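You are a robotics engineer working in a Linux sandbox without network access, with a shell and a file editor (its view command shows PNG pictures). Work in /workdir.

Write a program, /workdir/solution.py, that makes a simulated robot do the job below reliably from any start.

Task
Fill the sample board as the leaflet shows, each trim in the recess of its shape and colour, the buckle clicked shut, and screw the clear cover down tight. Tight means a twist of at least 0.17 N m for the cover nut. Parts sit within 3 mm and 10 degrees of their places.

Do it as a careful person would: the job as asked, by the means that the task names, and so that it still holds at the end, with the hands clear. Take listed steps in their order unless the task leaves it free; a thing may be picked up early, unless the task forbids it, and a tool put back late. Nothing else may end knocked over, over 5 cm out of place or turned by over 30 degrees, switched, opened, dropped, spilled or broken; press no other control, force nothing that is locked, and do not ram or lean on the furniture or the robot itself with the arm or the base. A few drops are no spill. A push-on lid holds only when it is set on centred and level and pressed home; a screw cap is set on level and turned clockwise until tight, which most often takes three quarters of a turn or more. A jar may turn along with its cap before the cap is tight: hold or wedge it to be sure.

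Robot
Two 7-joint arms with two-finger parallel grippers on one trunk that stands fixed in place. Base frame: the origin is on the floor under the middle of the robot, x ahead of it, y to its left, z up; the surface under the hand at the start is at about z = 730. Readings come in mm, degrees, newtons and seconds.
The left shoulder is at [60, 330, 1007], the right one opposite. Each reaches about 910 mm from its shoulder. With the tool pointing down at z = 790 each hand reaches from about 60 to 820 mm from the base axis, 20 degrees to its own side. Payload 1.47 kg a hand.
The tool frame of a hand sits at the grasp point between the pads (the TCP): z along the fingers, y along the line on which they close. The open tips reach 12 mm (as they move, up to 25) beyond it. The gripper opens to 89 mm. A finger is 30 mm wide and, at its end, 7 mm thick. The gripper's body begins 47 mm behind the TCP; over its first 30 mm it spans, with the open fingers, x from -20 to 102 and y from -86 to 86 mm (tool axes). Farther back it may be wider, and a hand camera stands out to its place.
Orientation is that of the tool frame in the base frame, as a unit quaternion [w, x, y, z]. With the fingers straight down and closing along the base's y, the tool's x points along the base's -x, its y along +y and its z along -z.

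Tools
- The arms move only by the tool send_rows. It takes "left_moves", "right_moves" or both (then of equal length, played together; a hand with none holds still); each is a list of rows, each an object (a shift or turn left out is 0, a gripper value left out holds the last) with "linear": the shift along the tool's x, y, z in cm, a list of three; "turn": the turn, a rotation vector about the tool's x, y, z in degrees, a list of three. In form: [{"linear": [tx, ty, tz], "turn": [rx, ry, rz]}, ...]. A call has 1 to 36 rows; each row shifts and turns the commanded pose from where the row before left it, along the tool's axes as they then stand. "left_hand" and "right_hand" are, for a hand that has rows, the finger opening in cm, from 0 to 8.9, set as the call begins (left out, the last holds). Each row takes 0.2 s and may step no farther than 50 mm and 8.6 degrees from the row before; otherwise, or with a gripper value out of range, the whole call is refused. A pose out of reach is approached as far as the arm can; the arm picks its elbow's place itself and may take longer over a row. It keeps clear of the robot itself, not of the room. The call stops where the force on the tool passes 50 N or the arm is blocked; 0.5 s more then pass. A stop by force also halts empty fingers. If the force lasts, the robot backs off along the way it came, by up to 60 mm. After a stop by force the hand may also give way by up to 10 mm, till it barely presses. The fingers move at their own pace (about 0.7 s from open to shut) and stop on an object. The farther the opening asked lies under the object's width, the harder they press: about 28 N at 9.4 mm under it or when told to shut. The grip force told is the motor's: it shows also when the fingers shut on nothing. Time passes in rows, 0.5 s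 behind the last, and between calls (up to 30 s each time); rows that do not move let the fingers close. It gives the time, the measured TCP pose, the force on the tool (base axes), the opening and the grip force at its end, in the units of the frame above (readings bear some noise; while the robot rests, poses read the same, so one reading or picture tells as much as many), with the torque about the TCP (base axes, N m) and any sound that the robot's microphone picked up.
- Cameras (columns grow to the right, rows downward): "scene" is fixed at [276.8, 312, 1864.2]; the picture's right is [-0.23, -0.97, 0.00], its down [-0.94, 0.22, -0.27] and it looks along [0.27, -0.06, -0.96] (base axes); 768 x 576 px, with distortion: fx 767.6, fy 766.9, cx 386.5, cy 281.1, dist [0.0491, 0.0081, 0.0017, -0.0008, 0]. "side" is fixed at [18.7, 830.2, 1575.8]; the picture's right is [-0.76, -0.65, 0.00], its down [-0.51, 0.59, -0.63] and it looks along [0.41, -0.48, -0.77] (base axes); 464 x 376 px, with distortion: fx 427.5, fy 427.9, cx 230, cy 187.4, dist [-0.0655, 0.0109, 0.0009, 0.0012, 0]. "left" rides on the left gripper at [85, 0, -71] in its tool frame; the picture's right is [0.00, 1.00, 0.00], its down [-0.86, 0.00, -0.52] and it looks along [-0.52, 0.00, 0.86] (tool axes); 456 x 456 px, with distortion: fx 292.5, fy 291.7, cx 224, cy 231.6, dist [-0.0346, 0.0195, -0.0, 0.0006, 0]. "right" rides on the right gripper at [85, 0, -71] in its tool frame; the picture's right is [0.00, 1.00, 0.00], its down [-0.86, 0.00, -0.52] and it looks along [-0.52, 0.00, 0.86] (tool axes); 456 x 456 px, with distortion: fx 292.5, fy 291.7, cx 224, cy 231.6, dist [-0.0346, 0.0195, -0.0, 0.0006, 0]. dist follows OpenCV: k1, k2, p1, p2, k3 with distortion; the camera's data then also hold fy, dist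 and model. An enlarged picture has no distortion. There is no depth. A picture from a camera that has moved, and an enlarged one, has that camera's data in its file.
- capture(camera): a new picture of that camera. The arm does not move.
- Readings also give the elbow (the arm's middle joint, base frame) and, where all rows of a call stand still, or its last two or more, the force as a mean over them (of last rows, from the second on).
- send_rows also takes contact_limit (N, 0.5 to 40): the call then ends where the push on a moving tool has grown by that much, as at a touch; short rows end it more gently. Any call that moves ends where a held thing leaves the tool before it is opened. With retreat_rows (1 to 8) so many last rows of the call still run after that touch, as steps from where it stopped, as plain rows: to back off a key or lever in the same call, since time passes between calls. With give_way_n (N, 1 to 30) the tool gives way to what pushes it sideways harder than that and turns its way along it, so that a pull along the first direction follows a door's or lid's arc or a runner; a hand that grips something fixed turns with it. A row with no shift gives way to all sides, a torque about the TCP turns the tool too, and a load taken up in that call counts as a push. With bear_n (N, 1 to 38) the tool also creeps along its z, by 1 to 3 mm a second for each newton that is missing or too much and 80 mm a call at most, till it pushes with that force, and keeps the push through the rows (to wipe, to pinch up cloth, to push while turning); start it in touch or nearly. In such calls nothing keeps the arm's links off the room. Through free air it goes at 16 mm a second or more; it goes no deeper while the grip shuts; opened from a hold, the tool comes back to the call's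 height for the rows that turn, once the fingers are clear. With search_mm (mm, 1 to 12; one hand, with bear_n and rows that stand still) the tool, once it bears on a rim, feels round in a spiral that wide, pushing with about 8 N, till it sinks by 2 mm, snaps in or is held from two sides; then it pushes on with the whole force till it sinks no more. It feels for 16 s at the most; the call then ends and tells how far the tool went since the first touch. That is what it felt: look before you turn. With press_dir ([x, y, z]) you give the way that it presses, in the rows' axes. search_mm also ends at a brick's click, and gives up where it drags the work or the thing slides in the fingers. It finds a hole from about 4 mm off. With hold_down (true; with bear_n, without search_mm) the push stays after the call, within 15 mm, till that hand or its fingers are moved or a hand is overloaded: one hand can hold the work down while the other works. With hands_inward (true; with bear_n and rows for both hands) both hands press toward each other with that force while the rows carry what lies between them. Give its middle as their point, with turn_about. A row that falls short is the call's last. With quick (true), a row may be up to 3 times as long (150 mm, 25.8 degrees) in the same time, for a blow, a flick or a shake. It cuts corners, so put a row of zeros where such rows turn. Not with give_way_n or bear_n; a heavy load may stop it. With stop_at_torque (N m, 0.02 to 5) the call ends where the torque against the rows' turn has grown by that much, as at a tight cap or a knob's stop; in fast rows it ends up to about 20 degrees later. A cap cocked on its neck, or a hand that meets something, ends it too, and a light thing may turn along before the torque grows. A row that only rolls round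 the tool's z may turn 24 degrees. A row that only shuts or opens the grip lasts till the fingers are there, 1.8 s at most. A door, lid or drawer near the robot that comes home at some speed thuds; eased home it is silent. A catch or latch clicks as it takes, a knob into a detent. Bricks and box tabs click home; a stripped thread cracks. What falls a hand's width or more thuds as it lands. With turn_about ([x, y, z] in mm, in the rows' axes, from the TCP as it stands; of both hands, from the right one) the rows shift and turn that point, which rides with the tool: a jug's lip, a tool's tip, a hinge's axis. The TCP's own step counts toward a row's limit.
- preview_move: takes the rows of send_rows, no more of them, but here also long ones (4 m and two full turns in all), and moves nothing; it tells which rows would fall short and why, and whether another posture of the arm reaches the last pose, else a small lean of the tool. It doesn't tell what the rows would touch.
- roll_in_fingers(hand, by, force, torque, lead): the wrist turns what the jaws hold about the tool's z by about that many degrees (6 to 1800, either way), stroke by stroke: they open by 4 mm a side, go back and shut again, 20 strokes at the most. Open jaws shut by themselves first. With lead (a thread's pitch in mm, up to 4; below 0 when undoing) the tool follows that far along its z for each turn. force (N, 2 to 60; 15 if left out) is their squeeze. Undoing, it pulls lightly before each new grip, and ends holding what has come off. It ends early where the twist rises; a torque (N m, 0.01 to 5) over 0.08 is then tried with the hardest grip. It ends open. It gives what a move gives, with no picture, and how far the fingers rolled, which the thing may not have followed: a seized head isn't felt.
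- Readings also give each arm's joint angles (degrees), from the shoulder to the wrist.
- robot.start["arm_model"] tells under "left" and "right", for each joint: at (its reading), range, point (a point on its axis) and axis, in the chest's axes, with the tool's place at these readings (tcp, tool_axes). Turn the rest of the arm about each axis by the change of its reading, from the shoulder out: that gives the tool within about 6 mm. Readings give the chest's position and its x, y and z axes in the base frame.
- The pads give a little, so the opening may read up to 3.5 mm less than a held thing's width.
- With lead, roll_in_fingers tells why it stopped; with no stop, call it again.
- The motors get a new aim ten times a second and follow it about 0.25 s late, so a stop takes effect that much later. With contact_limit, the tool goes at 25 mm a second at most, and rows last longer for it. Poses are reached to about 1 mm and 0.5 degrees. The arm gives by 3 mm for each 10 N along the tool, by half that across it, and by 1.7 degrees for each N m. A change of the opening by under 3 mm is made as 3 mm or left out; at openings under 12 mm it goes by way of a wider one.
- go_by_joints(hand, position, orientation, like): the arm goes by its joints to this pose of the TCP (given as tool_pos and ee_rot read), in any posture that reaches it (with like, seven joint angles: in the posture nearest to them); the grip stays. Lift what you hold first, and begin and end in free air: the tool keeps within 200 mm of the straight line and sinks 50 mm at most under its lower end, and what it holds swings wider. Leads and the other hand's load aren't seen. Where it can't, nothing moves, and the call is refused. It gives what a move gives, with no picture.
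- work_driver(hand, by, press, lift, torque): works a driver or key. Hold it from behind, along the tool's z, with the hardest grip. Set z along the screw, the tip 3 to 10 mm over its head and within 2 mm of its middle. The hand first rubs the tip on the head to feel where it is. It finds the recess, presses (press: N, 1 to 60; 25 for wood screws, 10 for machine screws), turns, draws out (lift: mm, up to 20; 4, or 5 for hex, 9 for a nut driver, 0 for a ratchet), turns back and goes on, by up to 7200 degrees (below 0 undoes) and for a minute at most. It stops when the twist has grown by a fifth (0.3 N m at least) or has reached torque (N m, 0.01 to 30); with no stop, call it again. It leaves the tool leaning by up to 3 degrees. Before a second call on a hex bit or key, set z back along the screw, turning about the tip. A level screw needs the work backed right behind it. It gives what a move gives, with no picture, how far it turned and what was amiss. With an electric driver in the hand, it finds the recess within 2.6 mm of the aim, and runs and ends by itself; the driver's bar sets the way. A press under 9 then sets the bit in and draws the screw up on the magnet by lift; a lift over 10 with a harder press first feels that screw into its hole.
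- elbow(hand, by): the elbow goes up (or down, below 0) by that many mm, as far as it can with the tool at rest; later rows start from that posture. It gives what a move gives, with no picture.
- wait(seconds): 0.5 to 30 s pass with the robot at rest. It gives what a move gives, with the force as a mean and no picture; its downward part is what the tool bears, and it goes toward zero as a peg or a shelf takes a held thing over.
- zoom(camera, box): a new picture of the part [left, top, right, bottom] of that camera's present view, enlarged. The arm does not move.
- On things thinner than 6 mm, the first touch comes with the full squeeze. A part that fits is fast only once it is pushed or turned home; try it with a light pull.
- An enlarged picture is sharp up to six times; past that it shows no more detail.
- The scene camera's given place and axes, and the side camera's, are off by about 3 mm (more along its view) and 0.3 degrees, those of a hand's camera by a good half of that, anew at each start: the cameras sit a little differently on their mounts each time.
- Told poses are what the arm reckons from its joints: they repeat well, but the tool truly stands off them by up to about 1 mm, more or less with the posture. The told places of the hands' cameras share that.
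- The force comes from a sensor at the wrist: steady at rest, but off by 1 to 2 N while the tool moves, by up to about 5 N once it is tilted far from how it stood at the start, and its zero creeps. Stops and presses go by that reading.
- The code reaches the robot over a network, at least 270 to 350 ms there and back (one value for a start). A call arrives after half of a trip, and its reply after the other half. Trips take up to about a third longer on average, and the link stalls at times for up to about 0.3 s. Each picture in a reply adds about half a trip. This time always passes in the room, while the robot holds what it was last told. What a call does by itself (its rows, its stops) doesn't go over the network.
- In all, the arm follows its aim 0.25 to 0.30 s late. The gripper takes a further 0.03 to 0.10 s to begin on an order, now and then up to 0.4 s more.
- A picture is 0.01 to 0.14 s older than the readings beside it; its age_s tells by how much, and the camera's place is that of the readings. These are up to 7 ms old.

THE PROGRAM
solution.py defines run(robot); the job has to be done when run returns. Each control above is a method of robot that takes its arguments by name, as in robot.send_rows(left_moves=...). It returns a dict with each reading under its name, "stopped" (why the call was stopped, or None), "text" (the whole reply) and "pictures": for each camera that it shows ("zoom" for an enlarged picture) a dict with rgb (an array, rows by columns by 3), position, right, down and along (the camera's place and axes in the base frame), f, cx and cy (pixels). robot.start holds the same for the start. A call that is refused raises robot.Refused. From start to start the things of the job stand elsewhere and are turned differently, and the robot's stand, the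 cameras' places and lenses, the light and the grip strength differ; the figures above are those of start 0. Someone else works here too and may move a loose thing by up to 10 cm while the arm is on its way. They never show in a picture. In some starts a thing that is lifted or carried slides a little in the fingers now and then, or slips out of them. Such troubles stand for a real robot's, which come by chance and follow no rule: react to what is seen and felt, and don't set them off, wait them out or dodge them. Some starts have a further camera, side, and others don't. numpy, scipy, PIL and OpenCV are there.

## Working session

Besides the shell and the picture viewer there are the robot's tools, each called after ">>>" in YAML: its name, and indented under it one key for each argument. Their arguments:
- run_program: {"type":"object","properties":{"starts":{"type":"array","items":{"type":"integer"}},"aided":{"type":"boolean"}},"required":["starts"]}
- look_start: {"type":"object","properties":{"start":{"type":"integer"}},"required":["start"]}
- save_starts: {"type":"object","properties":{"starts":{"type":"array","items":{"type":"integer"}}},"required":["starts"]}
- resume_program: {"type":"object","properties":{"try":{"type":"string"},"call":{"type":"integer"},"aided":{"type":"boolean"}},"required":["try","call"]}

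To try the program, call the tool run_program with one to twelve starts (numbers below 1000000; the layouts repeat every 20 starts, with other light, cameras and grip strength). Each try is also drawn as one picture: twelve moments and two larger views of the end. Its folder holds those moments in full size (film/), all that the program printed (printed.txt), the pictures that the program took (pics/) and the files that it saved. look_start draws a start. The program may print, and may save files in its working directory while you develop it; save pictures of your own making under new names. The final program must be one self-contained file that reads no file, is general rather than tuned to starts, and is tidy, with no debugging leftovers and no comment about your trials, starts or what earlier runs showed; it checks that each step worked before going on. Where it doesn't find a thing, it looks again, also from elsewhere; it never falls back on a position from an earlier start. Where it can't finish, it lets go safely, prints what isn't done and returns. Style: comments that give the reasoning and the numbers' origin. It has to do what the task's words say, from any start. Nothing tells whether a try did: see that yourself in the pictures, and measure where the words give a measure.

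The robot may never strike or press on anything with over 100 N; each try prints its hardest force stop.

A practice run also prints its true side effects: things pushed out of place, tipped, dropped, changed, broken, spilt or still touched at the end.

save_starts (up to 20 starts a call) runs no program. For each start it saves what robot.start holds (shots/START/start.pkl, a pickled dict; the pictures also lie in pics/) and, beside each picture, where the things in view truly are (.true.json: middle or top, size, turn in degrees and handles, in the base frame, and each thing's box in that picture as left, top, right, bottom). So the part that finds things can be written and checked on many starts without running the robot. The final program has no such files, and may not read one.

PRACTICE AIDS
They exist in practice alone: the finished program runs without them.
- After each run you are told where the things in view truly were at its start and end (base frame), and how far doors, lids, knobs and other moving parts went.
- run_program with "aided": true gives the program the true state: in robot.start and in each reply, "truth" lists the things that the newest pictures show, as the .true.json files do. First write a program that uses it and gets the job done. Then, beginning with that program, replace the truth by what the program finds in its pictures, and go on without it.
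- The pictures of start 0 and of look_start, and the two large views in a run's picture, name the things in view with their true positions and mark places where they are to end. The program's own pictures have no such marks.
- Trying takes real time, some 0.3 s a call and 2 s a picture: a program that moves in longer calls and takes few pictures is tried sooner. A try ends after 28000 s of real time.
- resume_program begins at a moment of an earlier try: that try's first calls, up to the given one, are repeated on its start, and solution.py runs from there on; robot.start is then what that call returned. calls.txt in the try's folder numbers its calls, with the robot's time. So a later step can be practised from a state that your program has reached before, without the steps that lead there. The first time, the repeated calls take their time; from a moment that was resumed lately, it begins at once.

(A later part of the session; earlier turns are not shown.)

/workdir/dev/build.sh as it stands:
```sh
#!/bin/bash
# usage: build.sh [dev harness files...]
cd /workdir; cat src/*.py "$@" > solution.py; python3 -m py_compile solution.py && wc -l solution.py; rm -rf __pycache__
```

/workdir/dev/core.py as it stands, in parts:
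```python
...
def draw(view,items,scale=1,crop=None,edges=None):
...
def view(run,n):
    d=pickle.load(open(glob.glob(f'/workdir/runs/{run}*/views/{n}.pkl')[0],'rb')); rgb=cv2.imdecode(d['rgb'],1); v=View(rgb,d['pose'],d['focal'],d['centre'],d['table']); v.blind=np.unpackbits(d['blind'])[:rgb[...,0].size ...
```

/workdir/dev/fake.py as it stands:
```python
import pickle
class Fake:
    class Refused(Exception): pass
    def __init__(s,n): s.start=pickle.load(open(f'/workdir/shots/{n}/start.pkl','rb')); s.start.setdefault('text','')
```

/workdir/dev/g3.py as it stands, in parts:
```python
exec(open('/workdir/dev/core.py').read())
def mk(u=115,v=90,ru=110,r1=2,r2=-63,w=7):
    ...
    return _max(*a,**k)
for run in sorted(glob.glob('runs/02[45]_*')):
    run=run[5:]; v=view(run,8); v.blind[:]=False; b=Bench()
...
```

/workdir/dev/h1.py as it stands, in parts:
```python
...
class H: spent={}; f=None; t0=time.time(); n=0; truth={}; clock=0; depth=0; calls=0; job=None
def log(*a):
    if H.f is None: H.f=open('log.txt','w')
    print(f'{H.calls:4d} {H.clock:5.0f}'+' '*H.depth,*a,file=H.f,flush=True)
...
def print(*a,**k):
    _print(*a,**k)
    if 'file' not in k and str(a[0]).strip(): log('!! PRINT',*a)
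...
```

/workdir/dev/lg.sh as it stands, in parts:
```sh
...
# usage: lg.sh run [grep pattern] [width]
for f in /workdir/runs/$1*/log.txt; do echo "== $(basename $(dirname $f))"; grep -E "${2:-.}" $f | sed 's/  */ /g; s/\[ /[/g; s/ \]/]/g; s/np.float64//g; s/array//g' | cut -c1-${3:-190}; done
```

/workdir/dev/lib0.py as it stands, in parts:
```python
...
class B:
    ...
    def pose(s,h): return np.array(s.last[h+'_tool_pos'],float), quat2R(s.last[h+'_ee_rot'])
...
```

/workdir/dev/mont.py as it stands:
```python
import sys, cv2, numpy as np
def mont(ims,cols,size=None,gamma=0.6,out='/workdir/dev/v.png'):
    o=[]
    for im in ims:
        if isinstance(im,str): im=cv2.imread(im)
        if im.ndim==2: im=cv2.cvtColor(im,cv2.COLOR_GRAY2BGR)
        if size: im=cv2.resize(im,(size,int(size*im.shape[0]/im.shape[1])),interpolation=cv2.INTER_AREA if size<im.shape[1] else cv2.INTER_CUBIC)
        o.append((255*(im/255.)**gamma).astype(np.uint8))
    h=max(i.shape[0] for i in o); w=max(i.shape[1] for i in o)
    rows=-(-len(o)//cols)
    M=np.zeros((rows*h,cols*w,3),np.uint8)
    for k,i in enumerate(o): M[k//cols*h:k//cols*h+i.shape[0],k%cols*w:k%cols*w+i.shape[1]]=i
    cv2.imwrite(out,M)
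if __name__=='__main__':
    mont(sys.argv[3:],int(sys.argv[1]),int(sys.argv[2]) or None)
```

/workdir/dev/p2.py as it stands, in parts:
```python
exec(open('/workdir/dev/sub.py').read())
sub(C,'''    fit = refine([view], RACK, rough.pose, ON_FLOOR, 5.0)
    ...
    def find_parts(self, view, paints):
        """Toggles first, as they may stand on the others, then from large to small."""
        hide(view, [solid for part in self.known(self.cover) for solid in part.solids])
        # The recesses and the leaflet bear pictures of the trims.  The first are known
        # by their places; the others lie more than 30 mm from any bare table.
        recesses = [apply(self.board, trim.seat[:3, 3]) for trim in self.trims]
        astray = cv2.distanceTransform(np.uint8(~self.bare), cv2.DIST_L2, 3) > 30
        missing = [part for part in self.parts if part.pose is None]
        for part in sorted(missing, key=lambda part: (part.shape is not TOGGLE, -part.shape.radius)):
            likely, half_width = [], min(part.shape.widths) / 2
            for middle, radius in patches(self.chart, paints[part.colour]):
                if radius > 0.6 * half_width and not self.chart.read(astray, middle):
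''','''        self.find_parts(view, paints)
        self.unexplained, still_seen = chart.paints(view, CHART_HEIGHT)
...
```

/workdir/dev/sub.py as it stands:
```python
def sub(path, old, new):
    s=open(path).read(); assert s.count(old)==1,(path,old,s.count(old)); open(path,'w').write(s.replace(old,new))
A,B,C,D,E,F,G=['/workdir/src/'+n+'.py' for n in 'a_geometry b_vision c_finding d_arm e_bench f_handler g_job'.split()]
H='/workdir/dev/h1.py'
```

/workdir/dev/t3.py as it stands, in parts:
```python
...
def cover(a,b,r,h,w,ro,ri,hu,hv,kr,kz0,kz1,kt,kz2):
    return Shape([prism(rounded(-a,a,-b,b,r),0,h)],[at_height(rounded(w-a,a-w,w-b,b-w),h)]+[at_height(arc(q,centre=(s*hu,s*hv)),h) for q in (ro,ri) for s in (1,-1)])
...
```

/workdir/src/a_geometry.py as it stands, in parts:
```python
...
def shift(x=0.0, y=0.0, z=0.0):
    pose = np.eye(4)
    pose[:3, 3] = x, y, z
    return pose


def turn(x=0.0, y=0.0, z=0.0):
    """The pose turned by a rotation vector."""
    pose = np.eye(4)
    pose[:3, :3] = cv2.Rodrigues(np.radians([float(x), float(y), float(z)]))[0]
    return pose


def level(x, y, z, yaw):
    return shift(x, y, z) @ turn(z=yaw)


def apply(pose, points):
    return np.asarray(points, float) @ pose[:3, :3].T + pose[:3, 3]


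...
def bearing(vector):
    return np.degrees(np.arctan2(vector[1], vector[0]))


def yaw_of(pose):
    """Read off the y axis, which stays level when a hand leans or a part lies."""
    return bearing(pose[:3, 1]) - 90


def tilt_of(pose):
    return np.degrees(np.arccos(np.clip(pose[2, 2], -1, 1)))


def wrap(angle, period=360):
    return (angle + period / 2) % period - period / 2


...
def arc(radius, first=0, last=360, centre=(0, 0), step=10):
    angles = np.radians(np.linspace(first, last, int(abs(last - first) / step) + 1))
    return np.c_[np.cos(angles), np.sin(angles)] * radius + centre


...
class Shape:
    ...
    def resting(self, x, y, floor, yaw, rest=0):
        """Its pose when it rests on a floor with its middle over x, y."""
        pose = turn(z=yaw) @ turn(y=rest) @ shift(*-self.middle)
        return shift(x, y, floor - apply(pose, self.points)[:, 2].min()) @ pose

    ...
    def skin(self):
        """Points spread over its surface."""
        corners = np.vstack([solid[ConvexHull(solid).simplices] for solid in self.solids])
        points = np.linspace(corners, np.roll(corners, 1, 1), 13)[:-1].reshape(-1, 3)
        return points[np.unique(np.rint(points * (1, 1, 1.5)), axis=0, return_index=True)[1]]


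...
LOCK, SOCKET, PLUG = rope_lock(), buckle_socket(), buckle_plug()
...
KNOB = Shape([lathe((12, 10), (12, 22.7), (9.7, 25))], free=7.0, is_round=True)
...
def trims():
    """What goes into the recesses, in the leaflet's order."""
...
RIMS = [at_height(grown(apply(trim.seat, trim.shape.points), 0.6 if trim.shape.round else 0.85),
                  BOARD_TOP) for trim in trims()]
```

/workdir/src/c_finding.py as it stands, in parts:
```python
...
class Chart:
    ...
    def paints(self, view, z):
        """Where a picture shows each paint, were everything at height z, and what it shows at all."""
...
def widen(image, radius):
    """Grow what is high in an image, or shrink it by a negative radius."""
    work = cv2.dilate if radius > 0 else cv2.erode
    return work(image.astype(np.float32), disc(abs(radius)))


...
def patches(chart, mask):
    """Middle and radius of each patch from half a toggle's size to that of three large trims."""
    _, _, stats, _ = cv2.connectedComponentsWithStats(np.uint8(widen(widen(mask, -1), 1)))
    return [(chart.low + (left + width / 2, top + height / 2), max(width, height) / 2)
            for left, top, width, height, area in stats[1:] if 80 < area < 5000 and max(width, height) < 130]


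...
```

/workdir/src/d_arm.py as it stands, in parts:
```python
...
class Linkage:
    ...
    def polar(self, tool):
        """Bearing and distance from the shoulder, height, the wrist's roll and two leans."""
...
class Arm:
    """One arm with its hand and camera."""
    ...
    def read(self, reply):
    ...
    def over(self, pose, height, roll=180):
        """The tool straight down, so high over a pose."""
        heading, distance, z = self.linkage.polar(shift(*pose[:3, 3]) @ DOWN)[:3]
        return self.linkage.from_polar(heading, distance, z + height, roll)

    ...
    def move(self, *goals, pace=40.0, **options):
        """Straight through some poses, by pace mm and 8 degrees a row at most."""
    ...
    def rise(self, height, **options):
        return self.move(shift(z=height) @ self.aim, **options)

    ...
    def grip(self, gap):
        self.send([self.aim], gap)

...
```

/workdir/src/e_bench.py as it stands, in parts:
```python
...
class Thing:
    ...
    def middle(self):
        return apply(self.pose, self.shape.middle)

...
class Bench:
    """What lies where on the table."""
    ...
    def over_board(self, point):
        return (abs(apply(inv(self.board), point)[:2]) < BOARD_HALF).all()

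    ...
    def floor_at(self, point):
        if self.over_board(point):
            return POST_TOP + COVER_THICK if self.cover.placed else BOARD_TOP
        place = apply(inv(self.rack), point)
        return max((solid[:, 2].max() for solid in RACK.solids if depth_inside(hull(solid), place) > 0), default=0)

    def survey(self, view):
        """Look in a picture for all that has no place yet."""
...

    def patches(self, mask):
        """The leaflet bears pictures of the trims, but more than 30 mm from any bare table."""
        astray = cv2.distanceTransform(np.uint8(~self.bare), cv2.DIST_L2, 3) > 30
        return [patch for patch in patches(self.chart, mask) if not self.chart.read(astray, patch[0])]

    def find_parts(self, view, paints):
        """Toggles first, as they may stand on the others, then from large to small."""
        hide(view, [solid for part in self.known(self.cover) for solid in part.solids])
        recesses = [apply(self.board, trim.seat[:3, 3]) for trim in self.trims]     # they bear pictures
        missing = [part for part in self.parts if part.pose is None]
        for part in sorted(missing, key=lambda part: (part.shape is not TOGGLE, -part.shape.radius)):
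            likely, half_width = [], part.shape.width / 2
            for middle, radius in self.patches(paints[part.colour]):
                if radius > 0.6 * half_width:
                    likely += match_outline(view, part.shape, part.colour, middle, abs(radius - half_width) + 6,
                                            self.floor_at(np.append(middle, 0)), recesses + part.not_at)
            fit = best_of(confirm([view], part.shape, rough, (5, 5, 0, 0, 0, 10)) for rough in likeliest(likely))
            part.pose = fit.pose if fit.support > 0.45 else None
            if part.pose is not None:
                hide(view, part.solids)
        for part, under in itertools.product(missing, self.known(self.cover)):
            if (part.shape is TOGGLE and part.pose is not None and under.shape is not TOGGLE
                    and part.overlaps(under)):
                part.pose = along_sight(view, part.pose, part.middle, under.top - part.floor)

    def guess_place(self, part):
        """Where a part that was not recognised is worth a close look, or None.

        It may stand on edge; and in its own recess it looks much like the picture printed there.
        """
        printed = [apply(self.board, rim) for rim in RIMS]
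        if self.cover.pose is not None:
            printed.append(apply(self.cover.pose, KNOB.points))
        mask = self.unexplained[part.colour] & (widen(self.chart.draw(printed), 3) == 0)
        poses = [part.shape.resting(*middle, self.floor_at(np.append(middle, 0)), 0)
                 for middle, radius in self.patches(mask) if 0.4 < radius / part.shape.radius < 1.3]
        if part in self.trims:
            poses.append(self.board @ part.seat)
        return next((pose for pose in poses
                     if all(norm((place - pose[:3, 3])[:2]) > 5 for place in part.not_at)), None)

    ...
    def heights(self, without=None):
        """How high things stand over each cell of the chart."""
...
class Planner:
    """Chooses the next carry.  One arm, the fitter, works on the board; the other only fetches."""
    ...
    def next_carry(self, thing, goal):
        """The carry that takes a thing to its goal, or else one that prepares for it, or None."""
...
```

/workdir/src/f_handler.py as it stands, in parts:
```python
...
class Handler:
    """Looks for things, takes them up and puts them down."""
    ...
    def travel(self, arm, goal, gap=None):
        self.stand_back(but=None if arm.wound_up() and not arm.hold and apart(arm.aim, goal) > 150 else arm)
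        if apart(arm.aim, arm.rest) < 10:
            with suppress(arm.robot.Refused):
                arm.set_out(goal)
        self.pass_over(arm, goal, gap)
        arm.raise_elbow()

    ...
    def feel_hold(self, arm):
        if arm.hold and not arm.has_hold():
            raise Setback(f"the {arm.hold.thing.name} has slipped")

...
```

```bash
cd /workdir && cat > dev/g5.py <<'E'
# plans for all parts of all layouts, from the saved surveys
exec(open('/workdir/dev/core.py').read())
from fake import Fake
arms=[Arm(Fake(0),s) for s in('left','right')]
runs=sorted(glob.glob('runs/02[45]_*'))
for run in runs[int(sys.argv[1])::2]:
    run=run[5:]; v=view(run,8); v.blind[:]=False; b=Bench(); b.board=v.d['board']; b.survey(v); P=Planner(b,*arms); out=[]; t0=time.time()
    extra={t.colour:[(m.round().tolist(),r) for m,r in b.patches(b.unexplained[t.colour]&(widen(b.chart.draw([apply(b.board,r) for r in RIMS]+[apply(b.cover.pose,KNOB.points)]),3)==0))] for t in b.parts}
    for t in b.parts:
        if t.pose is None: out.append(t.name+' MISSING'); continue
        seat=b.board@(t.seat if t.shape is not PLUG else b.socket.seat@shift(46,0,3))
        for k in range(4):
            c=P.next_carry(t,seat)
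            if c is None: out.append(t.name+' NONE'); break
            c.thing.pose=c.goal
            if b.over_board(c.goal[:3,3]): break
            out.append(f"{c.thing.name.replace('rope ','')}:{c.arm.side[0]},{c.grasp.kind},{180-tilt_of(c.grasp.tool):.0f}")
            rest=90*round(tilt_of(c.goal)/90); c.thing.pose=c.thing.shape.resting(*c.thing.middle[:2],0,bearing(c.goal[:3,2]) if rest else yaw_of(c.goal),rest)
        t.pose=b.board@t.seat; t.placed=True
    print(run[-2:],round(time.time()-t0),'; '.join(out),{k:v for k,v in extra.items() if v} or '',flush=True)
E
(python3 dev/g5.py 0 > /tmp/a & python3 dev/g5.py 1 >/tmp/b; wait); sort /tmp/a /tmp/b | sed 's/np.float64//g'
```

```text
40 4 blue lock:l,rough,15 {'blue': [([390.0, -423.0], (45.0))], 'green': [([578.0, -422.0], (33.5))], 'white': [([740.0, -522.0], (22.0)), ([380.0, -454.0], (9.5)), ([390.0, -446.0], (14.5)), ([406.0, -428.0], (34.0)), ([500.0, -456.0], (6.5)), ([582.0, -428.0], (19.5)), ([502.0, -430.0], (6.0)), ([384.0, -412.0], (14.0)), ([504.0, -405.0], (7.0)), ([570.0, -403.0], (14.0)), ([426.0, 155.0], (7.0)), ([622.0, 155.0], (7.0)), ([622.0, 434.0], (6.5))], 'black': [([742.0, -510.0], (9.5)), ([482.0, -410.0], (12.5)), ([974.0, -268.0], (14.0)), ([752.0, 160.0], (7.5)), ([972.0, 580.0], (15.5)), ([310.0, 629.0], (15.5)), ([906.0, 790.0], (57.5)), ([821.0, 796.0], (26.0)), ([778.0, 796.0], (13.5))], 'orange': [([484.0, -422.0], (43.0))]}
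41 6 buckle plug:r,square,0 {'blue': [([292.0, -575.0], (45.0))], 'green': [([483.0, -574.0], (32.5))], 'white': [([658.0, -692.0], (38.0)), ([310.0, -579.0], (34.0)), ([403.0, -610.0], (6.0)), ([293.0, -597.0], (14.0)), ([486.0, -580.0], (20.0)), ([287.0, -563.0], (14.0)), ([473.0, -554.0], (12.0)), ([328.0, 8.0], (6.5)), ([525.0, 8.0], (7.0)), ([524.0, 288.0], (6.0)), ([850.0, 450.0], (23.0)), ([347.0, 634.0], (22.0)), ([637.0, 635.0], (61.0)), ([724.0, 635.0], (22.5))], 'black': [([652.0, -664.0], (13.5)), ([386.0, -562.0], (12.5)), ([774.0, -528.0], (23.5)), ([878.0, -272.0], (32.5)), ([878.0, -212.0], (25.5)), ([880.0, -131.0], (54.0)), ([880.0, -60.0], (16.5)), ([868.0, -22.0], (7.0)), ([616.0, 65.0], (6.0)), ([877.0, 434.0], (11.0))], 'orange': [([388.0, -574.0], (43.0))]}
42 13 red lock:r,square,0; near cover nut:r,square,0 {'blue': [([292.0, -476.0], (43.0)), ([783.0, 303.0], (8.0))], 'green': [([482.0, -476.0], (30.5)), ([784.0, 276.0], (7.5))], 'yellow': [([784.0, 248.0], (7.5))], 'red': [([784.0, 219.0], (7.0))], 'white': [([804.0, -590.0], (8.5)), ([814.0, -580.0], (16.5)), ([399.0, -508.0], (6.0)), ([308.0, -504.0], (8.5)), ([482.0, -479.0], (20.0)), ([283.0, -462.0], (14.0)), ([304.0, -455.0], (11.0)), ([904.0, -94.0], (51.5)), ([315.0, 114.0], (6.0)), ([656.0, 132.0], (7.0)), ([757.0, 221.0], (8.0)), ([801.0, 250.0], (5.5)), ([752.0, 263.0], (8.0)), ([800.0, 320.0], (7.0)), ([772.0, 730.0], (5.5)), ([833.0, 730.0], (24.0))], 'black': [([153.0, -608.0], (33.0)), ([178.0, -578.0], (10.5)), ([652.0, -566.0], (13.0)), ([382.0, -460.0], (12.5)), ([799.0, -341.0], (14.0)), ([786.0, 30.0], (6.5)), ([644.0, 106.0], (11.5)), ([801.0, 295.0], (9.0)), ([800.0, 440.0], (12.5)), ([800.0, 464.0], (9.5))], 'pink': [([656.0, 116.0], (6.5)), ([720.0, 396.0], (5.5))], 'orange':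 [([388.0, -476.0], (42.0))]}
43 8 far cover nut:r,square,0; near cover nut:r,rough,15 {'blue': [([282.0, -471.0], (44.0))], 'green': [([472.0, -474.0], (32.5))], 'white': [([300.0, -489.0], (21.0)), ([476.0, -478.0], (20.0)), ([277.0, -459.0], (14.0)), ([298.0, -454.0], (12.5)), ([460.0, -456.0], (13.0)), ([526.0, 112.0], (6.5)), ([324.0, 114.0], (7.0)), ([525.0, 394.0], (7.0)), ([764.0, 727.0], (14.5)), ([370.0, 730.0], (12.5))], 'black': [([822.0, -693.0], (10.5)), ([376.0, -459.0], (13.0)), ([170.0, 162.0], (61.0)), ([658.0, 136.0], (6.5)), ([304.0, 212.0], (43.5)), ([305.0, 276.0], (18.5)), ([305.0, 328.0], (32.0))], 'orange': [([377.0, -472.0], (43.5))]}
44 13 blue lock:r,square,0; red lock:r,square,0; buckle plug:r,square,0 {'blue': [([438.0, -474.0], (43.0)), ([944.0, -185.0], (37.0))], 'white': [([452.0, -472.0], (29.0)), ([430.0, -460.0], (14.0)), ([465.0, 116.0], (6.5)), ([663.0, 116.0], (5.5)), ([890.0, 723.0], (26.0)), ([968.0, 723.0], (13.0))], 'orange': [([531.0, -448.0], (23.0))]}
45 15 blue lock:r,square,0; 20 mm strap ring:l,rough,15; pink toggle:r,square,0; buckle plug:r,square,0 {'white': [([636.0, 60.0], (10.5)), ([432.0, 352.0], (12.5)), ([280.0, 576.0], (32.0))], 'black': [([878.0, -329.0], (12.0)), ([768.0, -94.0], (27.5)), ([460.0, 134.0], (12.5)), ([530.0, 146.0], (11.5)), ([591.0, 276.0], (16.0)), ([530.0, 287.0], (16.5)), ([490.0, 485.0], (15.0))]}
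46 18 blue lock:r,square,0; red lock:r,square,0; 38 mm strap ring:r,square,0; 25 mm strap ring:r,square,0; 25 mm ladder buckle:r,square,0; orange toggle:l,square,0; pink toggle:r,square,0; buckle plug:r,square,0 {'blue': [([390.0, -622.0], (45.0))], 'green': [([580.0, -622.0], (33.0))], 'white': [([750.0, -714.0], (20.5)), ([382.0, -652.0], (9.5)), ([408.0, -627.0], (34.0)), ([502.0, -651.0], (11.0)), ([392.0, -646.0], (14.5)), ([584.0, -628.0], (20.0)), ([504.0, -629.0], (6.0)), ([385.0, -611.0], (14.0)), ([568.0, -601.0], (9.5)), ([426.0, -42.0], (6.5)), ([624.0, -42.0], (7.5)), ([624.0, 240.0], (6.5)), ([767.0, 250.0], (8.5)), ([464.0, 582.0], (15.0)), ([688.0, 582.0], (40.5))], 'black': [([352.0, -718.0], (16.5)), ([753.0, -714.0], (18.0)), ([484.0, -610.0], (12.5)), ([775.0, -26.0], (6.5)), ([269.0, 140.0], (9.5))], 'orange': [([486.0, -622.0], (43.5))]}
47 18 green lock:r,rough,15; yellow lock:r,square,0; orange toggle:l,rough,15; orange toggle:l,swing,5; buckle plug:r,square,0 {'blue': [([438.0, -450.0], (28.0))], 'green': [([626.0, -453.0], (27.0))], 'white': [([433.0, -458.0], (12.0)), ([619.0, -453.0], (12.0)), ([454.0, -448.0], (7.5)), ([475.0, 112.0], (6.0)), ([674.0, 393.0], (6.0)), ([772.0, 436.0], (8.5)), ([536.0, 730.0], (10.0)), ([924.0, 730.0], (11.5))], 'black': [([532.0, -457.0], (11.0)), ([774.0, 160.0], (7.0))], 'orange': [([536.0, -448.0], (28.5))]}
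48 7 green lock:r,square,0 {'blue': [([288.0, -574.0], (43.5))], 'green': [([478.0, -574.0], (31.5))], 'white': [([304.0, -577.0], (34.0)), ([397.0, -608.0], (6.0)), ([287.0, -592.0], (10.5)), ([480.0, -578.0], (20.0)), ([282.0, -560.0], (13.5)), ([896.0, -142.0], (31.0)), ([324.0, 13.0], (6.5)), ([636.0, 272.0], (8.5)), ([522.0, 294.0], (6.5))], 'black': [([458.0, -708.0], (57.0)), ([380.0, -560.0], (12.5)), ([675.0, -2.0], (5.5)), ([892.0, 436.0], (12.0))], 'orange': [([384.0, -574.0], (42.5))]}
49 4 far cover nut:r,rough,15 {'blue': [([295.0, -474.0], (42.5))], 'green': [([483.0, -461.0], (28.0))], 'white': [([312.0, -476.0], (34.0)), ([486.0, -466.0], (18.0)), ([289.0, -459.0], (14.0)), ([410.0, -449.0], (6.5)), ([327.0, 119.0], (6.0)), ([525.0, 120.0], (7.0)), ([522.0, 402.0], (5.5))], 'black': [([388.0, -458.0], (13.0)), ([680.0, 34.0], (6.0)), ([496.0, 104.0], (21.0))], 'orange': [([390.0, -472.0], (40.5))]}
50 23 blue lock:r,square,0; green lock:r,square,0; yellow lock:r,square,0; purple toggle:r,square,0; orange toggle:r,square,0; buckle plug:r,square,0 {'blue': [([344.0, -572.0], (42.5))], 'green': [([532.0, -572.0], (30.5))], 'white': [([359.0, -575.0], (34.0)), ([342.0, -593.0], (14.0)), ([534.0, -576.0], (19.5)), ([336.0, -559.0], (14.0)), ([372.0, 13.0], (6.0)), ([207.0, 100.0], (11.0)), ([568.0, 292.0], (5.5)), ([446.0, 632.0], (7.5)), ([754.0, 634.0], (42.0)), ([832.0, 634.0], (12.0))], 'black': [([434.0, -558.0], (12.5)), ([848.0, -438.0], (12.5)), ([912.0, -10.0], (6.5)), ([702.0, 43.0], (7.0))], 'orange': [([438.0, -572.0], (41.0))]}
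51 11 orange toggle:r,square,0; buckle plug:r,square,0 {'blue': [([292.0, -574.0], (43.5))], 'green': [([482.0, -574.0], (31.5))], 'white': [([658.0, -674.0], (25.0)), ([308.0, -578.0], (34.0)), ([484.0, -579.0], (20.0)), ([285.0, -561.0], (14.0)), ([324.0, 14.0], (6.0)), ([521.0, 296.0], (7.0)), ([390.0, 626.0], (7.5)), ([607.0, 627.0], (16.0)), ([674.0, 627.0], (50.5)), ([784.0, 628.0], (12.0))], 'black': [([296.0, -726.0], (27.5)), ([652.0, -664.0], (13.5)), ([384.0, -560.0], (13.0)), ([800.0, -441.0], (11.0)), ([632.0, -8.0], (5.5)), ([892.0, 431.0], (12.0))], 'orange': [([387.0, -574.0], (42.0))]}
52 14 blue lock:r,square,0; purple toggle:r,square,0; orange toggle:r,square,0; buckle plug:r,square,0 {'blue': [([390.0, -522.0], (43.5)), ([886.0, -258.0], (55.5))], 'green': [([580.0, -522.0], (32.0))], 'white': [([404.0, -527.0], (34.0)), ([388.0, -544.0], (14.5)), ([580.0, -528.0], (19.5)), ([382.0, -510.0], (14.0)), ([271.0, -476.0], (9.0)), ([415.0, 62.0], (6.0)), ([702.0, 280.0], (29.5)), ([724.0, 444.0], (36.5)), ([748.0, 483.0], (17.5)), ([833.0, 679.0], (26.0))], 'black': [([480.0, -509.0], (13.0)), ([872.0, 77.0], (7.0))], 'orange': [([486.0, -522.0], (42.0))]}
53 24 blue lock:r,square,0; orange toggle:l,square,0; pink toggle:r,square,0; far cover nut:l,rough,0 {'blue': [([342.0, -424.0], (44.5))], 'green': [([533.0, -422.0], (32.5))], 'white': [([854.0, -540.0], (10.5)), ([864.0, -532.0], (6.5)), ([777.0, -506.0], (15.0)), ([854.0, -502.0], (18.0)), ([335.0, -453.0], (9.0)), ([360.0, -428.0], (34.5)), ([454.0, -455.0], (7.0)), ([344.0, -446.0], (14.5)), ([537.0, -428.0], (20.0)), ([456.0, -430.0], (6.0)), ([338.0, -412.0], (14.5)), ([522.0, -404.0], (12.0)), ([458.0, -404.0], (6.0)), ([380.0, 160.0], (6.5)), ([579.0, 162.0], (8.0)), ([577.0, 443.0], (6.0)), ([406.0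, 781.0], (15.5)), ([793.0, 782.0], (12.0))], 'black': [([890.0, -646.0], (10.5)), ([302.0, -610.0], (40.5)), ([436.0, -410.0], (12.0)), ([925.0, -106.0], (18.5)), ([924.0, 42.0], (15.5)), ([704.0, 272.0], (5.5)), ([308.0, 752.0], (20.5)), ([245.0, 777.0], (31.0))], 'orange': [([438.0, -422.0], (42.5))]}
54 18 blue lock:r,square,0; pink toggle:l,swing,5; orange toggle:r,square,0; buckle plug:r,square,0 {'blue': [([342.0, -574.0], (43.0))], 'green': [([533.0, -574.0], (31.0))], 'white': [([332.0, -602.0], (9.0)), ([358.0, -577.0], (34.0)), ([451.0, -608.0], (6.0)), ([342.0, -595.0], (14.0)), ([534.0, -578.0], (20.0)), ([335.0, -560.0], (14.0)), ([372.0, 14.0], (5.5)), ([568.0, 294.0], (5.5)), ([448.0, 632.0], (7.5)), ([756.0, 634.0], (36.5))], 'black': [([434.0, -560.0], (12.5)), ([932.0, -66.0], (6.0)), ([718.0, -18.0], (6.5))], 'orange': [([438.0, -574.0], (42.0))]}
55 13 yellow lock:r,rough,15; purple toggle:r,square,0; white lock:l,square,0; buckle plug:r,square,0 {'blue': [([389.0, -524.0], (42.5))], 'green': [([574.0, -510.0], (27.0))], 'white': [([380.0, -552.0], (9.5)), ([390.0, -544.0], (14.5)), ([406.0, -526.0], (34.0)), ([384.0, -510.0], (14.0)), ([578.0, -514.0], (14.5)), ([428.0, 64.0], (6.5)), ([626.0, 344.0], (5.5)), ([943.0, 570.0], (15.0)), ([867.0, 678.0], (14.0)), ([468.0, 680.0], (15.0))], 'black': [([482.0, -509.0], (13.0)), ([971.0, -358.0], (49.5)), ([975.0, -215.0], (17.0)), ([408.0, 74.0], (16.5)), ([756.0, 167.0], (7.0))], 'orange': [([484.0, -515.0], (32.0))]}
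56 9 green lock:r,square,0; pink toggle:r,swing,5; buckle plug:r,square,0 {'blue': [([438.0, -474.0], (44.5))], 'green': [([630.0, -476.0], (32.5))], 'white': [([428.0, -504.0], (9.5)), ([454.0, -480.0], (34.5)), ([436.0, -498.0], (14.5)), ([630.0, -481.0], (19.0)), ([431.0, -463.0], (14.0)), ([468.0, 110.0], (5.5)), ([864.0, 730.0], (20.5))], 'black': [([530.0, -462.0], (12.5)), ([952.0, 182.0], (7.0))], 'orange': [([534.0, -474.0], (43.5))]}
57 10 red lock:r,square,0; 25 mm strap ring:r,square,0; buckle plug:r,square,0; near cover nut:l,rough,0; near cover nut:l,swing,5 {'blue': [([438.0, -523.0], (43.0))], 'green': [([628.0, -524.0], (31.0))], 'white': [([548.0, -556.0], (5.5)), ([454.0, -526.0], (34.0)), ([438.0, -544.0], (14.0)), ([631.0, -528.0], (20.0)), ([432.0, -510.0], (13.5)), ([475.0, 66.0], (6.0)), ([830.0, 286.0], (8.5)), ([675.0, 346.0], (6.0)), ([544.0, 678.0], (7.5))], 'black': [([530.0, -509.0], (13.0)), ([312.0, -17.0], (18.0)), ([780.0, 14.0], (6.0))], 'orange': [([534.0, -523.0], (42.0))]}
58 6 white lock:r,square,0; near cover nut:r,square,0 {'blue': [([290.0, -474.0], (44.5))], 'green': [([480.0, -474.0], (32.5))], 'white': [([281.0, -504.0], (9.0)), ([307.0, -478.0], (34.5)), ([400.0, -508.0], (6.0)), ([290.0, -496.0], (14.5)), ([484.0, -480.0], (19.5)), ([284.0, -462.0], (14.0)), ([468.0, -456.0], (13.5)), ([328.0, 112.0], (6.5)), ([527.0, 112.0], (8.0)), ([526.0, 394.0], (7.0))], 'black': [([382.0, -461.0], (13.0)), ([875.0, -48.0], (35.0)), ([652.0, 76.0], (6.5))], 'orange': [([384.0, -474.0], (43.0))]}
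59 6 purple toggle:l,square,0; buckle plug:r,square,0 {'blue': [([340.0, -443.0], (28.5))], 'green': [([532.0, -456.0], (28.5))], 'white': [([536.0, -464.0], (14.0)), ([356.0, -449.0], (7.5)), ([378.0, 110.0], (6.5)), ([574.0, 391.0], (6.0)), ([706.0, 400.0], (8.5)), ([420.0, 742.0], (42.0)), ([800.0, 734.0], (21.5))], 'black': [([434.0, -454.0], (8.5)), ([850.0, -341.0], (11.0)), ([358.0, 134.0], (22.5)), ([738.0, 126.0], (7.5)), ([358.0, 218.0], (40.5)), ([714.0, 308.0], (22.5))], 'orange': [([440.0, -446.0], (28.5))]}
```

```bash
cd /workdir && cat > dev/p3.py <<'E'
exec(open('/workdir/dev/sub.py').read())
sub(E,'''        poses = [part.shape.resting(*middle, self.floor_at(np.append(middle, 0)), 0)
                 for middle, radius in self.patches(mask) if 0.4 < radius / part.shape.radius < 1.3]
''','''        poses = [part.shape.resting(*middle, self.floor_at(np.append(middle, 0)), 0)
                 for middle, radius in patches(self.chart, mask) if 0.4 < radius / part.shape.radius < 1.3
                 and self.chart.read(self.bare, arc(radius + 12, centre=middle)).mean() > 0.75]
''')
sub(E,'''    def patches(self, mask):
        """The leaflet bears pictures of the trims, but more than 30 mm from any bare table."""
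        astray = cv2.distanceTransform(np.uint8(~self.bare), cv2.DIST_L2, 3) > 30
        return [patch for patch in patches(self.chart, mask) if not self.chart.read(astray, patch[0])]

''','')
sub(E,'''        recesses = [apply(self.board, trim.seat[:3, 3]) for trim in self.trims]     # they bear pictures
''','''        # The recesses and the leaflet bear pictures of the trims.  The first are known
        # by their places; the others lie more than 30 mm from any bare table.
        recesses = [apply(self.board, trim.seat[:3, 3]) for trim in self.trims]
        astray = cv2.distanceTransform(np.uint8(~self.bare), cv2.DIST_L2, 3) > 30
''')
sub(E,'''            for middle, radius in self.patches(paints[part.colour]):
                if radius > 0.6 * half_width:
''','''            for middle, radius in patches(self.chart, paints[part.colour]):
                if radius > 0.6 * half_width and not self.chart.read(astray, middle):
''')
E
python3 dev/p3.py; cat > dev/g6.py <<'E'
# drop parts at random places: settle quasi-statically on the height map, then plan
exec(open('/workdir/dev/core.py').read())
from fake import Fake
from scipy.optimize import minimize
arms=[Arm(Fake(0),s) for s in('left','right')]
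rng=np.random.default_rng(int(sys.argv[1]))
v=view(sys.argv[2],8); v.blind[:]=False; b=Bench(); b.board=v.d['board']; b.survey(v); P=Planner(b,*arms)
for t in b.parts: t.pose=None
Hm=b.heights()
def settle(shape,pose):
    S=shape.skin[::2]-shape.middle
    def z(p): q=apply(p,S); return (b.chart.read(Hm,q)-q[:,2]).max()
    best=z(pose)
    for k in range(1500):
        s=rng.choice((.3,1,2.5)); c=shift(*pose[:2,3]+rng.normal(0,.25*s,2))@turn(*rng.normal(0,1.5*s,3)*(1,1,.3))@shift(*-pose[:3,3])@pose
        if (h:=z(c))<best-1e-3: best,pose=h,c
    return shift(z=best)@pose@shift(*-shape.middle)
from collections import Counter
C=Counter()
for k in range(int(sys.argv[3])):
    t=b.parts[rng.integers(len(b.parts)-2)]
    xy=apply(b.rack,(rng.uniform(-150,60),rng.uniform(-100,60),0))[:2]
    t.pose=settle(t.shape,level(*xy,0,rng.uniform(0,360))@turn(y=rng.choice((0,90)) if t.shape.round else 0))
    c=P.next_carry(t,b.board@t.seat)
    key='NONE' if c is None else c.grasp.kind+('D' if b.over_board(c.goal[:3,3]) else ''); C[key]+=1
    if c is None: print(t.name,apply(inv(b.rack),t.middle).round(),'tilt',round(tilt_of(t.pose)),'yaw',round(wrap(yaw_of(inv(b.rack)@t.pose))),'top',round(t.top,1))
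    t.pose=None
print(C)
E
(timeout 550 python3 dev/g6.py 0 025_start53 120 > /tmp/a & timeout 550 python3 dev/g6.py 1 025_start56 120 >/tmp/b; wait); cat /tmp/a /tmp/b
```

```text
Counter({'rough': 67, 'squareD': 46, 'swing': 6, 'square': 1})
purple toggle [-128.  -17.    7.] tilt 90 yaw -54 top 14.9
Counter({'rough': 67, 'squareD': 46, 'swing': 6, 'NONE': 1})
```

```bash
cd /workdir && cat > dev/e4.py <<'E'
# practice: let go of each part once over an awkward place
_fetch=Handler.fetch
def fetch(s,thing,seat):
    r=_fetch(s,thing,seat)
    if thing not in H.dropped and thing in H.todrop:
        H.dropped.append(thing); arm,b,rng=s.fitter,s.bench,H.rng
        kind=rng.choice(H.kinds)
        if kind=='gap':
            p=apply(b.rack,(-115,rng.uniform(-70,30),0)); q=apply(inv(b.board),p); q[0]=148+(q[0]-148)*rng.uniform(0,1); p=apply(b.board,q)
        elif kind=='rack': p=apply(b.rack,(rng.uniform(-115,20),rng.uniform(-100,20),0))
        else: p=apply(b.board,(rng.uniform(-100,150),rng.uniform(-107,90),0))
        log('!! DROP',thing.name,kind)
        way=rng.choice((0,25))
        s.travel(arm,arm.over(shift(p[0],p[1]-way,0),75,np.clip(arm.linkage.polar(arm.aim)[3],60,300)))
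        arm.move(shift(y=2*way,z=.01)@arm.aim,gap=arm.gap+15); arm.rise(30); arm.grip(0); s.feel_hold(arm)
    return r
Handler.fetch=fetch
def prepare(job):
    b=job.bench; H.dropped=[]; H.rng=np.random.default_rng(int(job.cameras[0].whole.focal*1000))
    H.kinds=['gap','gap','rack','rack','board']; H.todrop=b.parts
    job.steps={t:job.steps[t] for t in b.trims+[b.plug]}
E
dev/build.sh dev/h1.py dev/e4.py
```

```text
2209 solution.py
```

>>> run_program:
  starts: [51,53,56]
  aided: true

```text
start 51: the program ran to its end; ended at 797 s after 378 calls; force stops 0; side effects: none; picture: runs/026_start51/film.png
truly, at the start (base frame, mm): sample rope lock middle [228.0, -37.0, 736.0], turned -157.0 degrees; sample rope lock middle [334.0, -82.0, 736.0], turned 1.0 degrees; sample rope lock middle [268.0, 48.0, 736.0], turned 90.0 degrees; sample rope lock middle [313.0, -336.0, 736.0], turned -160.0 degrees; sample rope lock middle [329.0, -149.0, 736.0], turned 121.0 degrees; narrow ladder buckle middle [402.0, -150.0, 753.0], turned -91.0 degrees; medium ladder buckle middle [401.0, -210.0, 753.0], turned -91.0 degrees; wide ladder buckle middle [403.0, -75.0, 753.0], turned -91.0 degrees; narrow strap ring middle [468.0, -66.0, 752.0], turned -91.0 degrees; medium strap ring middle [466.0, -211.0, 752.0], turned -91.0 degrees; wide strap ring middle [467.0, -136.0, 752.0], turned -91.0 degrees; barrel toggle middle [613.0, -213.0, 743.0], turned 149.0 degrees; barrel toggle middle [286.0, -269.0, 743.0], turned -70.0 degrees; barrel toggle middle [590.0, -131.0, 743.0], turned 107.0 degrees; buckle socket middle [215.0, -113.0, 737.0], turned -2.0 degrees; board cover middle [453.0, 517.0, 743.0], turned 164.0 degrees
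truly, at the end (base frame, mm): sample rope lock middle [489.0, 250.0, 748.0], turned -90.0 degrees; sample rope lock middle [489.0, 201.0, 748.0], turned -90.0 degrees; sample rope lock middle [488.0, 151.0, 748.0], turned -90.0 degrees; sample rope lock middle [489.0, 101.0, 748.0], turned -90.0 degrees; sample rope lock middle [488.0, 50.0, 748.0], turned 90.0 degrees; narrow ladder buckle middle [398.0, -148.0, 753.0], turned -87.0 degrees; medium ladder buckle middle [401.0, -210.0, 753.0], turned -91.0 degrees; wide ladder buckle middle [320.0, -56.0, 734.0], turned 79.0 degrees; narrow strap ring middle [295.0, -178.0, 733.0], turned 70.0 degrees; medium strap ring middle [466.0, -211.0, 752.0], turned -91.0 degrees; wide strap ring middle [409.0, -24.0, 745.0], turned -115.0 degrees; barrel toggle middle [613.0, -213.0, 743.0], turned 149.0 degrees; barrel toggle middle [286.0, -269.0, 743.0], turned -70.0 degrees; barrel toggle middle [590.0, -131.0, 743.0], turned 107.0 degrees; buckle socket middle [215.0, -113.0, 737.0], turned -2.0 degrees; board cover middle [453.0, 517.0, 743.0], turned 164.0 degrees

start 53: the program ran to its end; ended at 210 s after 90 calls; force stops 0; side effects: none; picture: runs/026_start53/film.png
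truly, at the start (base frame, mm): sample rope lock middle [326.0, -139.0, 736.0], turned -145.0 degrees; sample rope lock middle [257.0, 43.0, 736.0], turned -75.0 degrees; sample rope lock middle [387.0, 105.0, 736.0], turned -100.0 degrees; sample rope lock middle [362.0, -63.0, 736.0], turned 44.0 degrees; sample rope lock middle [673.0, -75.0, 736.0], turned 6.0 degrees; narrow ladder buckle middle [463.0, -6.0, 753.0], turned -85.0 degrees; medium ladder buckle middle [467.0, -66.0, 753.0], turned -85.0 degrees; wide ladder buckle middle [456.0, 68.0, 753.0], turned -85.0 degrees; narrow strap ring middle [520.0, 83.0, 752.0], turned -85.0 degrees; medium strap ring middle [532.0, -61.0, 752.0], turned -85.0 degrees; wide strap ring middle [526.0, 14.0, 752.0], turned -85.0 degrees; barrel toggle middle [351.0, -61.0, 754.0], turned -57.0 degrees; barrel toggle middle [356.0, 51.0, 743.0], turned -172.0 degrees; barrel toggle middle [713.0, -76.0, 743.0], turned -63.0 degrees; buckle socket middle [365.0, 19.0, 737.0], turned -11.0 degrees; board cover middle [406.0, 594.0, 743.0], turned 6.0 degrees
truly, at the end (base frame, mm): sample rope lock middle [326.0, -139.0, 736.0], turned -145.0 degrees; sample rope lock middle [257.0, 43.0, 736.0], turned -75.0 degrees; sample rope lock middle [387.0, 105.0, 736.0], turned -100.0 degrees; sample rope lock middle [362.0, -63.0, 736.0], turned 44.0 degrees; sample rope lock middle [485.0, 139.0, 743.0], turned 0.0 degrees; narrow ladder buckle middle [463.0, -6.0, 753.0], turned -85.0 degrees; medium ladder buckle middle [467.0, -66.0, 753.0], turned -85.0 degrees; wide ladder buckle middle [456.0, 68.0, 753.0], turned -85.0 degrees; narrow strap ring middle [520.0, 83.0, 752.0], turned -85.0 degrees; medium strap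 ring middle [532.0, -61.0, 752.0], turned -85.0 degrees; wide strap ring middle [526.0, 14.0, 752.0], turned -85.0 degrees; barrel toggle middle [351.0, -61.0, 754.0], turned -57.0 degrees; barrel toggle middle [356.0, 51.0, 743.0], turned -172.0 degrees; barrel toggle middle [713.0, -76.0, 743.0], turned -63.0 degrees; buckle socket middle [365.0, 19.0, 737.0], turned -11.0 degrees; board cover middle [406.0, 594.0, 743.0], turned 6.0 degrees

start 56: the program ran to its end; ended at 154 s after 69 calls; force stops 0; side effects: none; picture: runs/026_start56/film.png
truly, at the start (base frame, mm): sample rope lock middle [402.0, 90.0, 736.0], turned 130.0 degrees; sample rope lock middle [408.0, -206.0, 736.0], turned -21.0 degrees; sample rope lock middle [445.0, -18.0, 736.0], turned 3.0 degrees; sample rope lock middle [543.0, -243.0, 736.0], turned -114.0 degrees; sample rope lock middle [478.0, -133.0, 736.0], turned -78.0 degrees; narrow ladder buckle middle [545.0, -50.0, 753.0], turned -90.0 degrees; medium ladder buckle middle [545.0, -110.0, 753.0], turned -90.0 degrees; wide ladder buckle middle [545.0, 25.0, 753.0], turned -90.0 degrees; narrow strap ring middle [610.0, 35.0, 752.0], turned -90.0 degrees; medium strap ring middle [610.0, -110.0, 752.0], turned -90.0 degrees; wide strap ring middle [610.0, -35.0, 752.0], turned -90.0 degrees; barrel toggle middle [362.0, -57.0, 743.0], turned -168.0 degrees; barrel toggle middle [413.0, 22.0, 743.0], turned 122.0 degrees; barrel toggle middle [596.0, -170.0, 737.0], turned -170.0 degrees; buckle socket middle [375.0, -112.0, 737.0], turned -12.0 degrees; board cover middle [544.0, 570.0, 743.0], turned -6.0 degrees
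truly, at the end (base frame, mm): sample rope lock middle [402.0, 90.0, 736.0], turned 130.0 degrees; sample rope lock middle [408.0, -206.0, 736.0], turned -21.0 degrees; sample rope lock middle [445.0, -18.0, 736.0], turned 3.0 degrees; sample rope lock middle [543.0, -243.0, 736.0], turned -114.0 degrees; sample rope lock middle [570.0, 95.0, 746.0], turned 97.0 degrees; narrow ladder buckle middle [545.0, -50.0, 753.0], turned -90.0 degrees; medium ladder buckle middle [545.0, -110.0, 753.0], turned -90.0 degrees; wide ladder buckle middle [545.0, 25.0, 753.0], turned -90.0 degrees; narrow strap ring middle [610.0, 35.0, 752.0], turned -90.0 degrees; medium strap ring middle [610.0, -110.0, 752.0], turned -90.0 degrees; wide strap ring middle [610.0, -35.0, 752.0], turned -90.0 degrees; barrel toggle middle [362.0, -57.0, 743.0], turned -168.0 degrees; barrel toggle middle [413.0, 22.0, 743.0], turned 122.0 degrees; barrel toggle middle [596.0, -170.0, 737.0], turned -170.0 degrees; buckle socket middle [375.0, -112.0, 737.0], turned -12.0 degrees; board cover middle [544.0, 570.0, 743.0], turned -6.0 degrees
```

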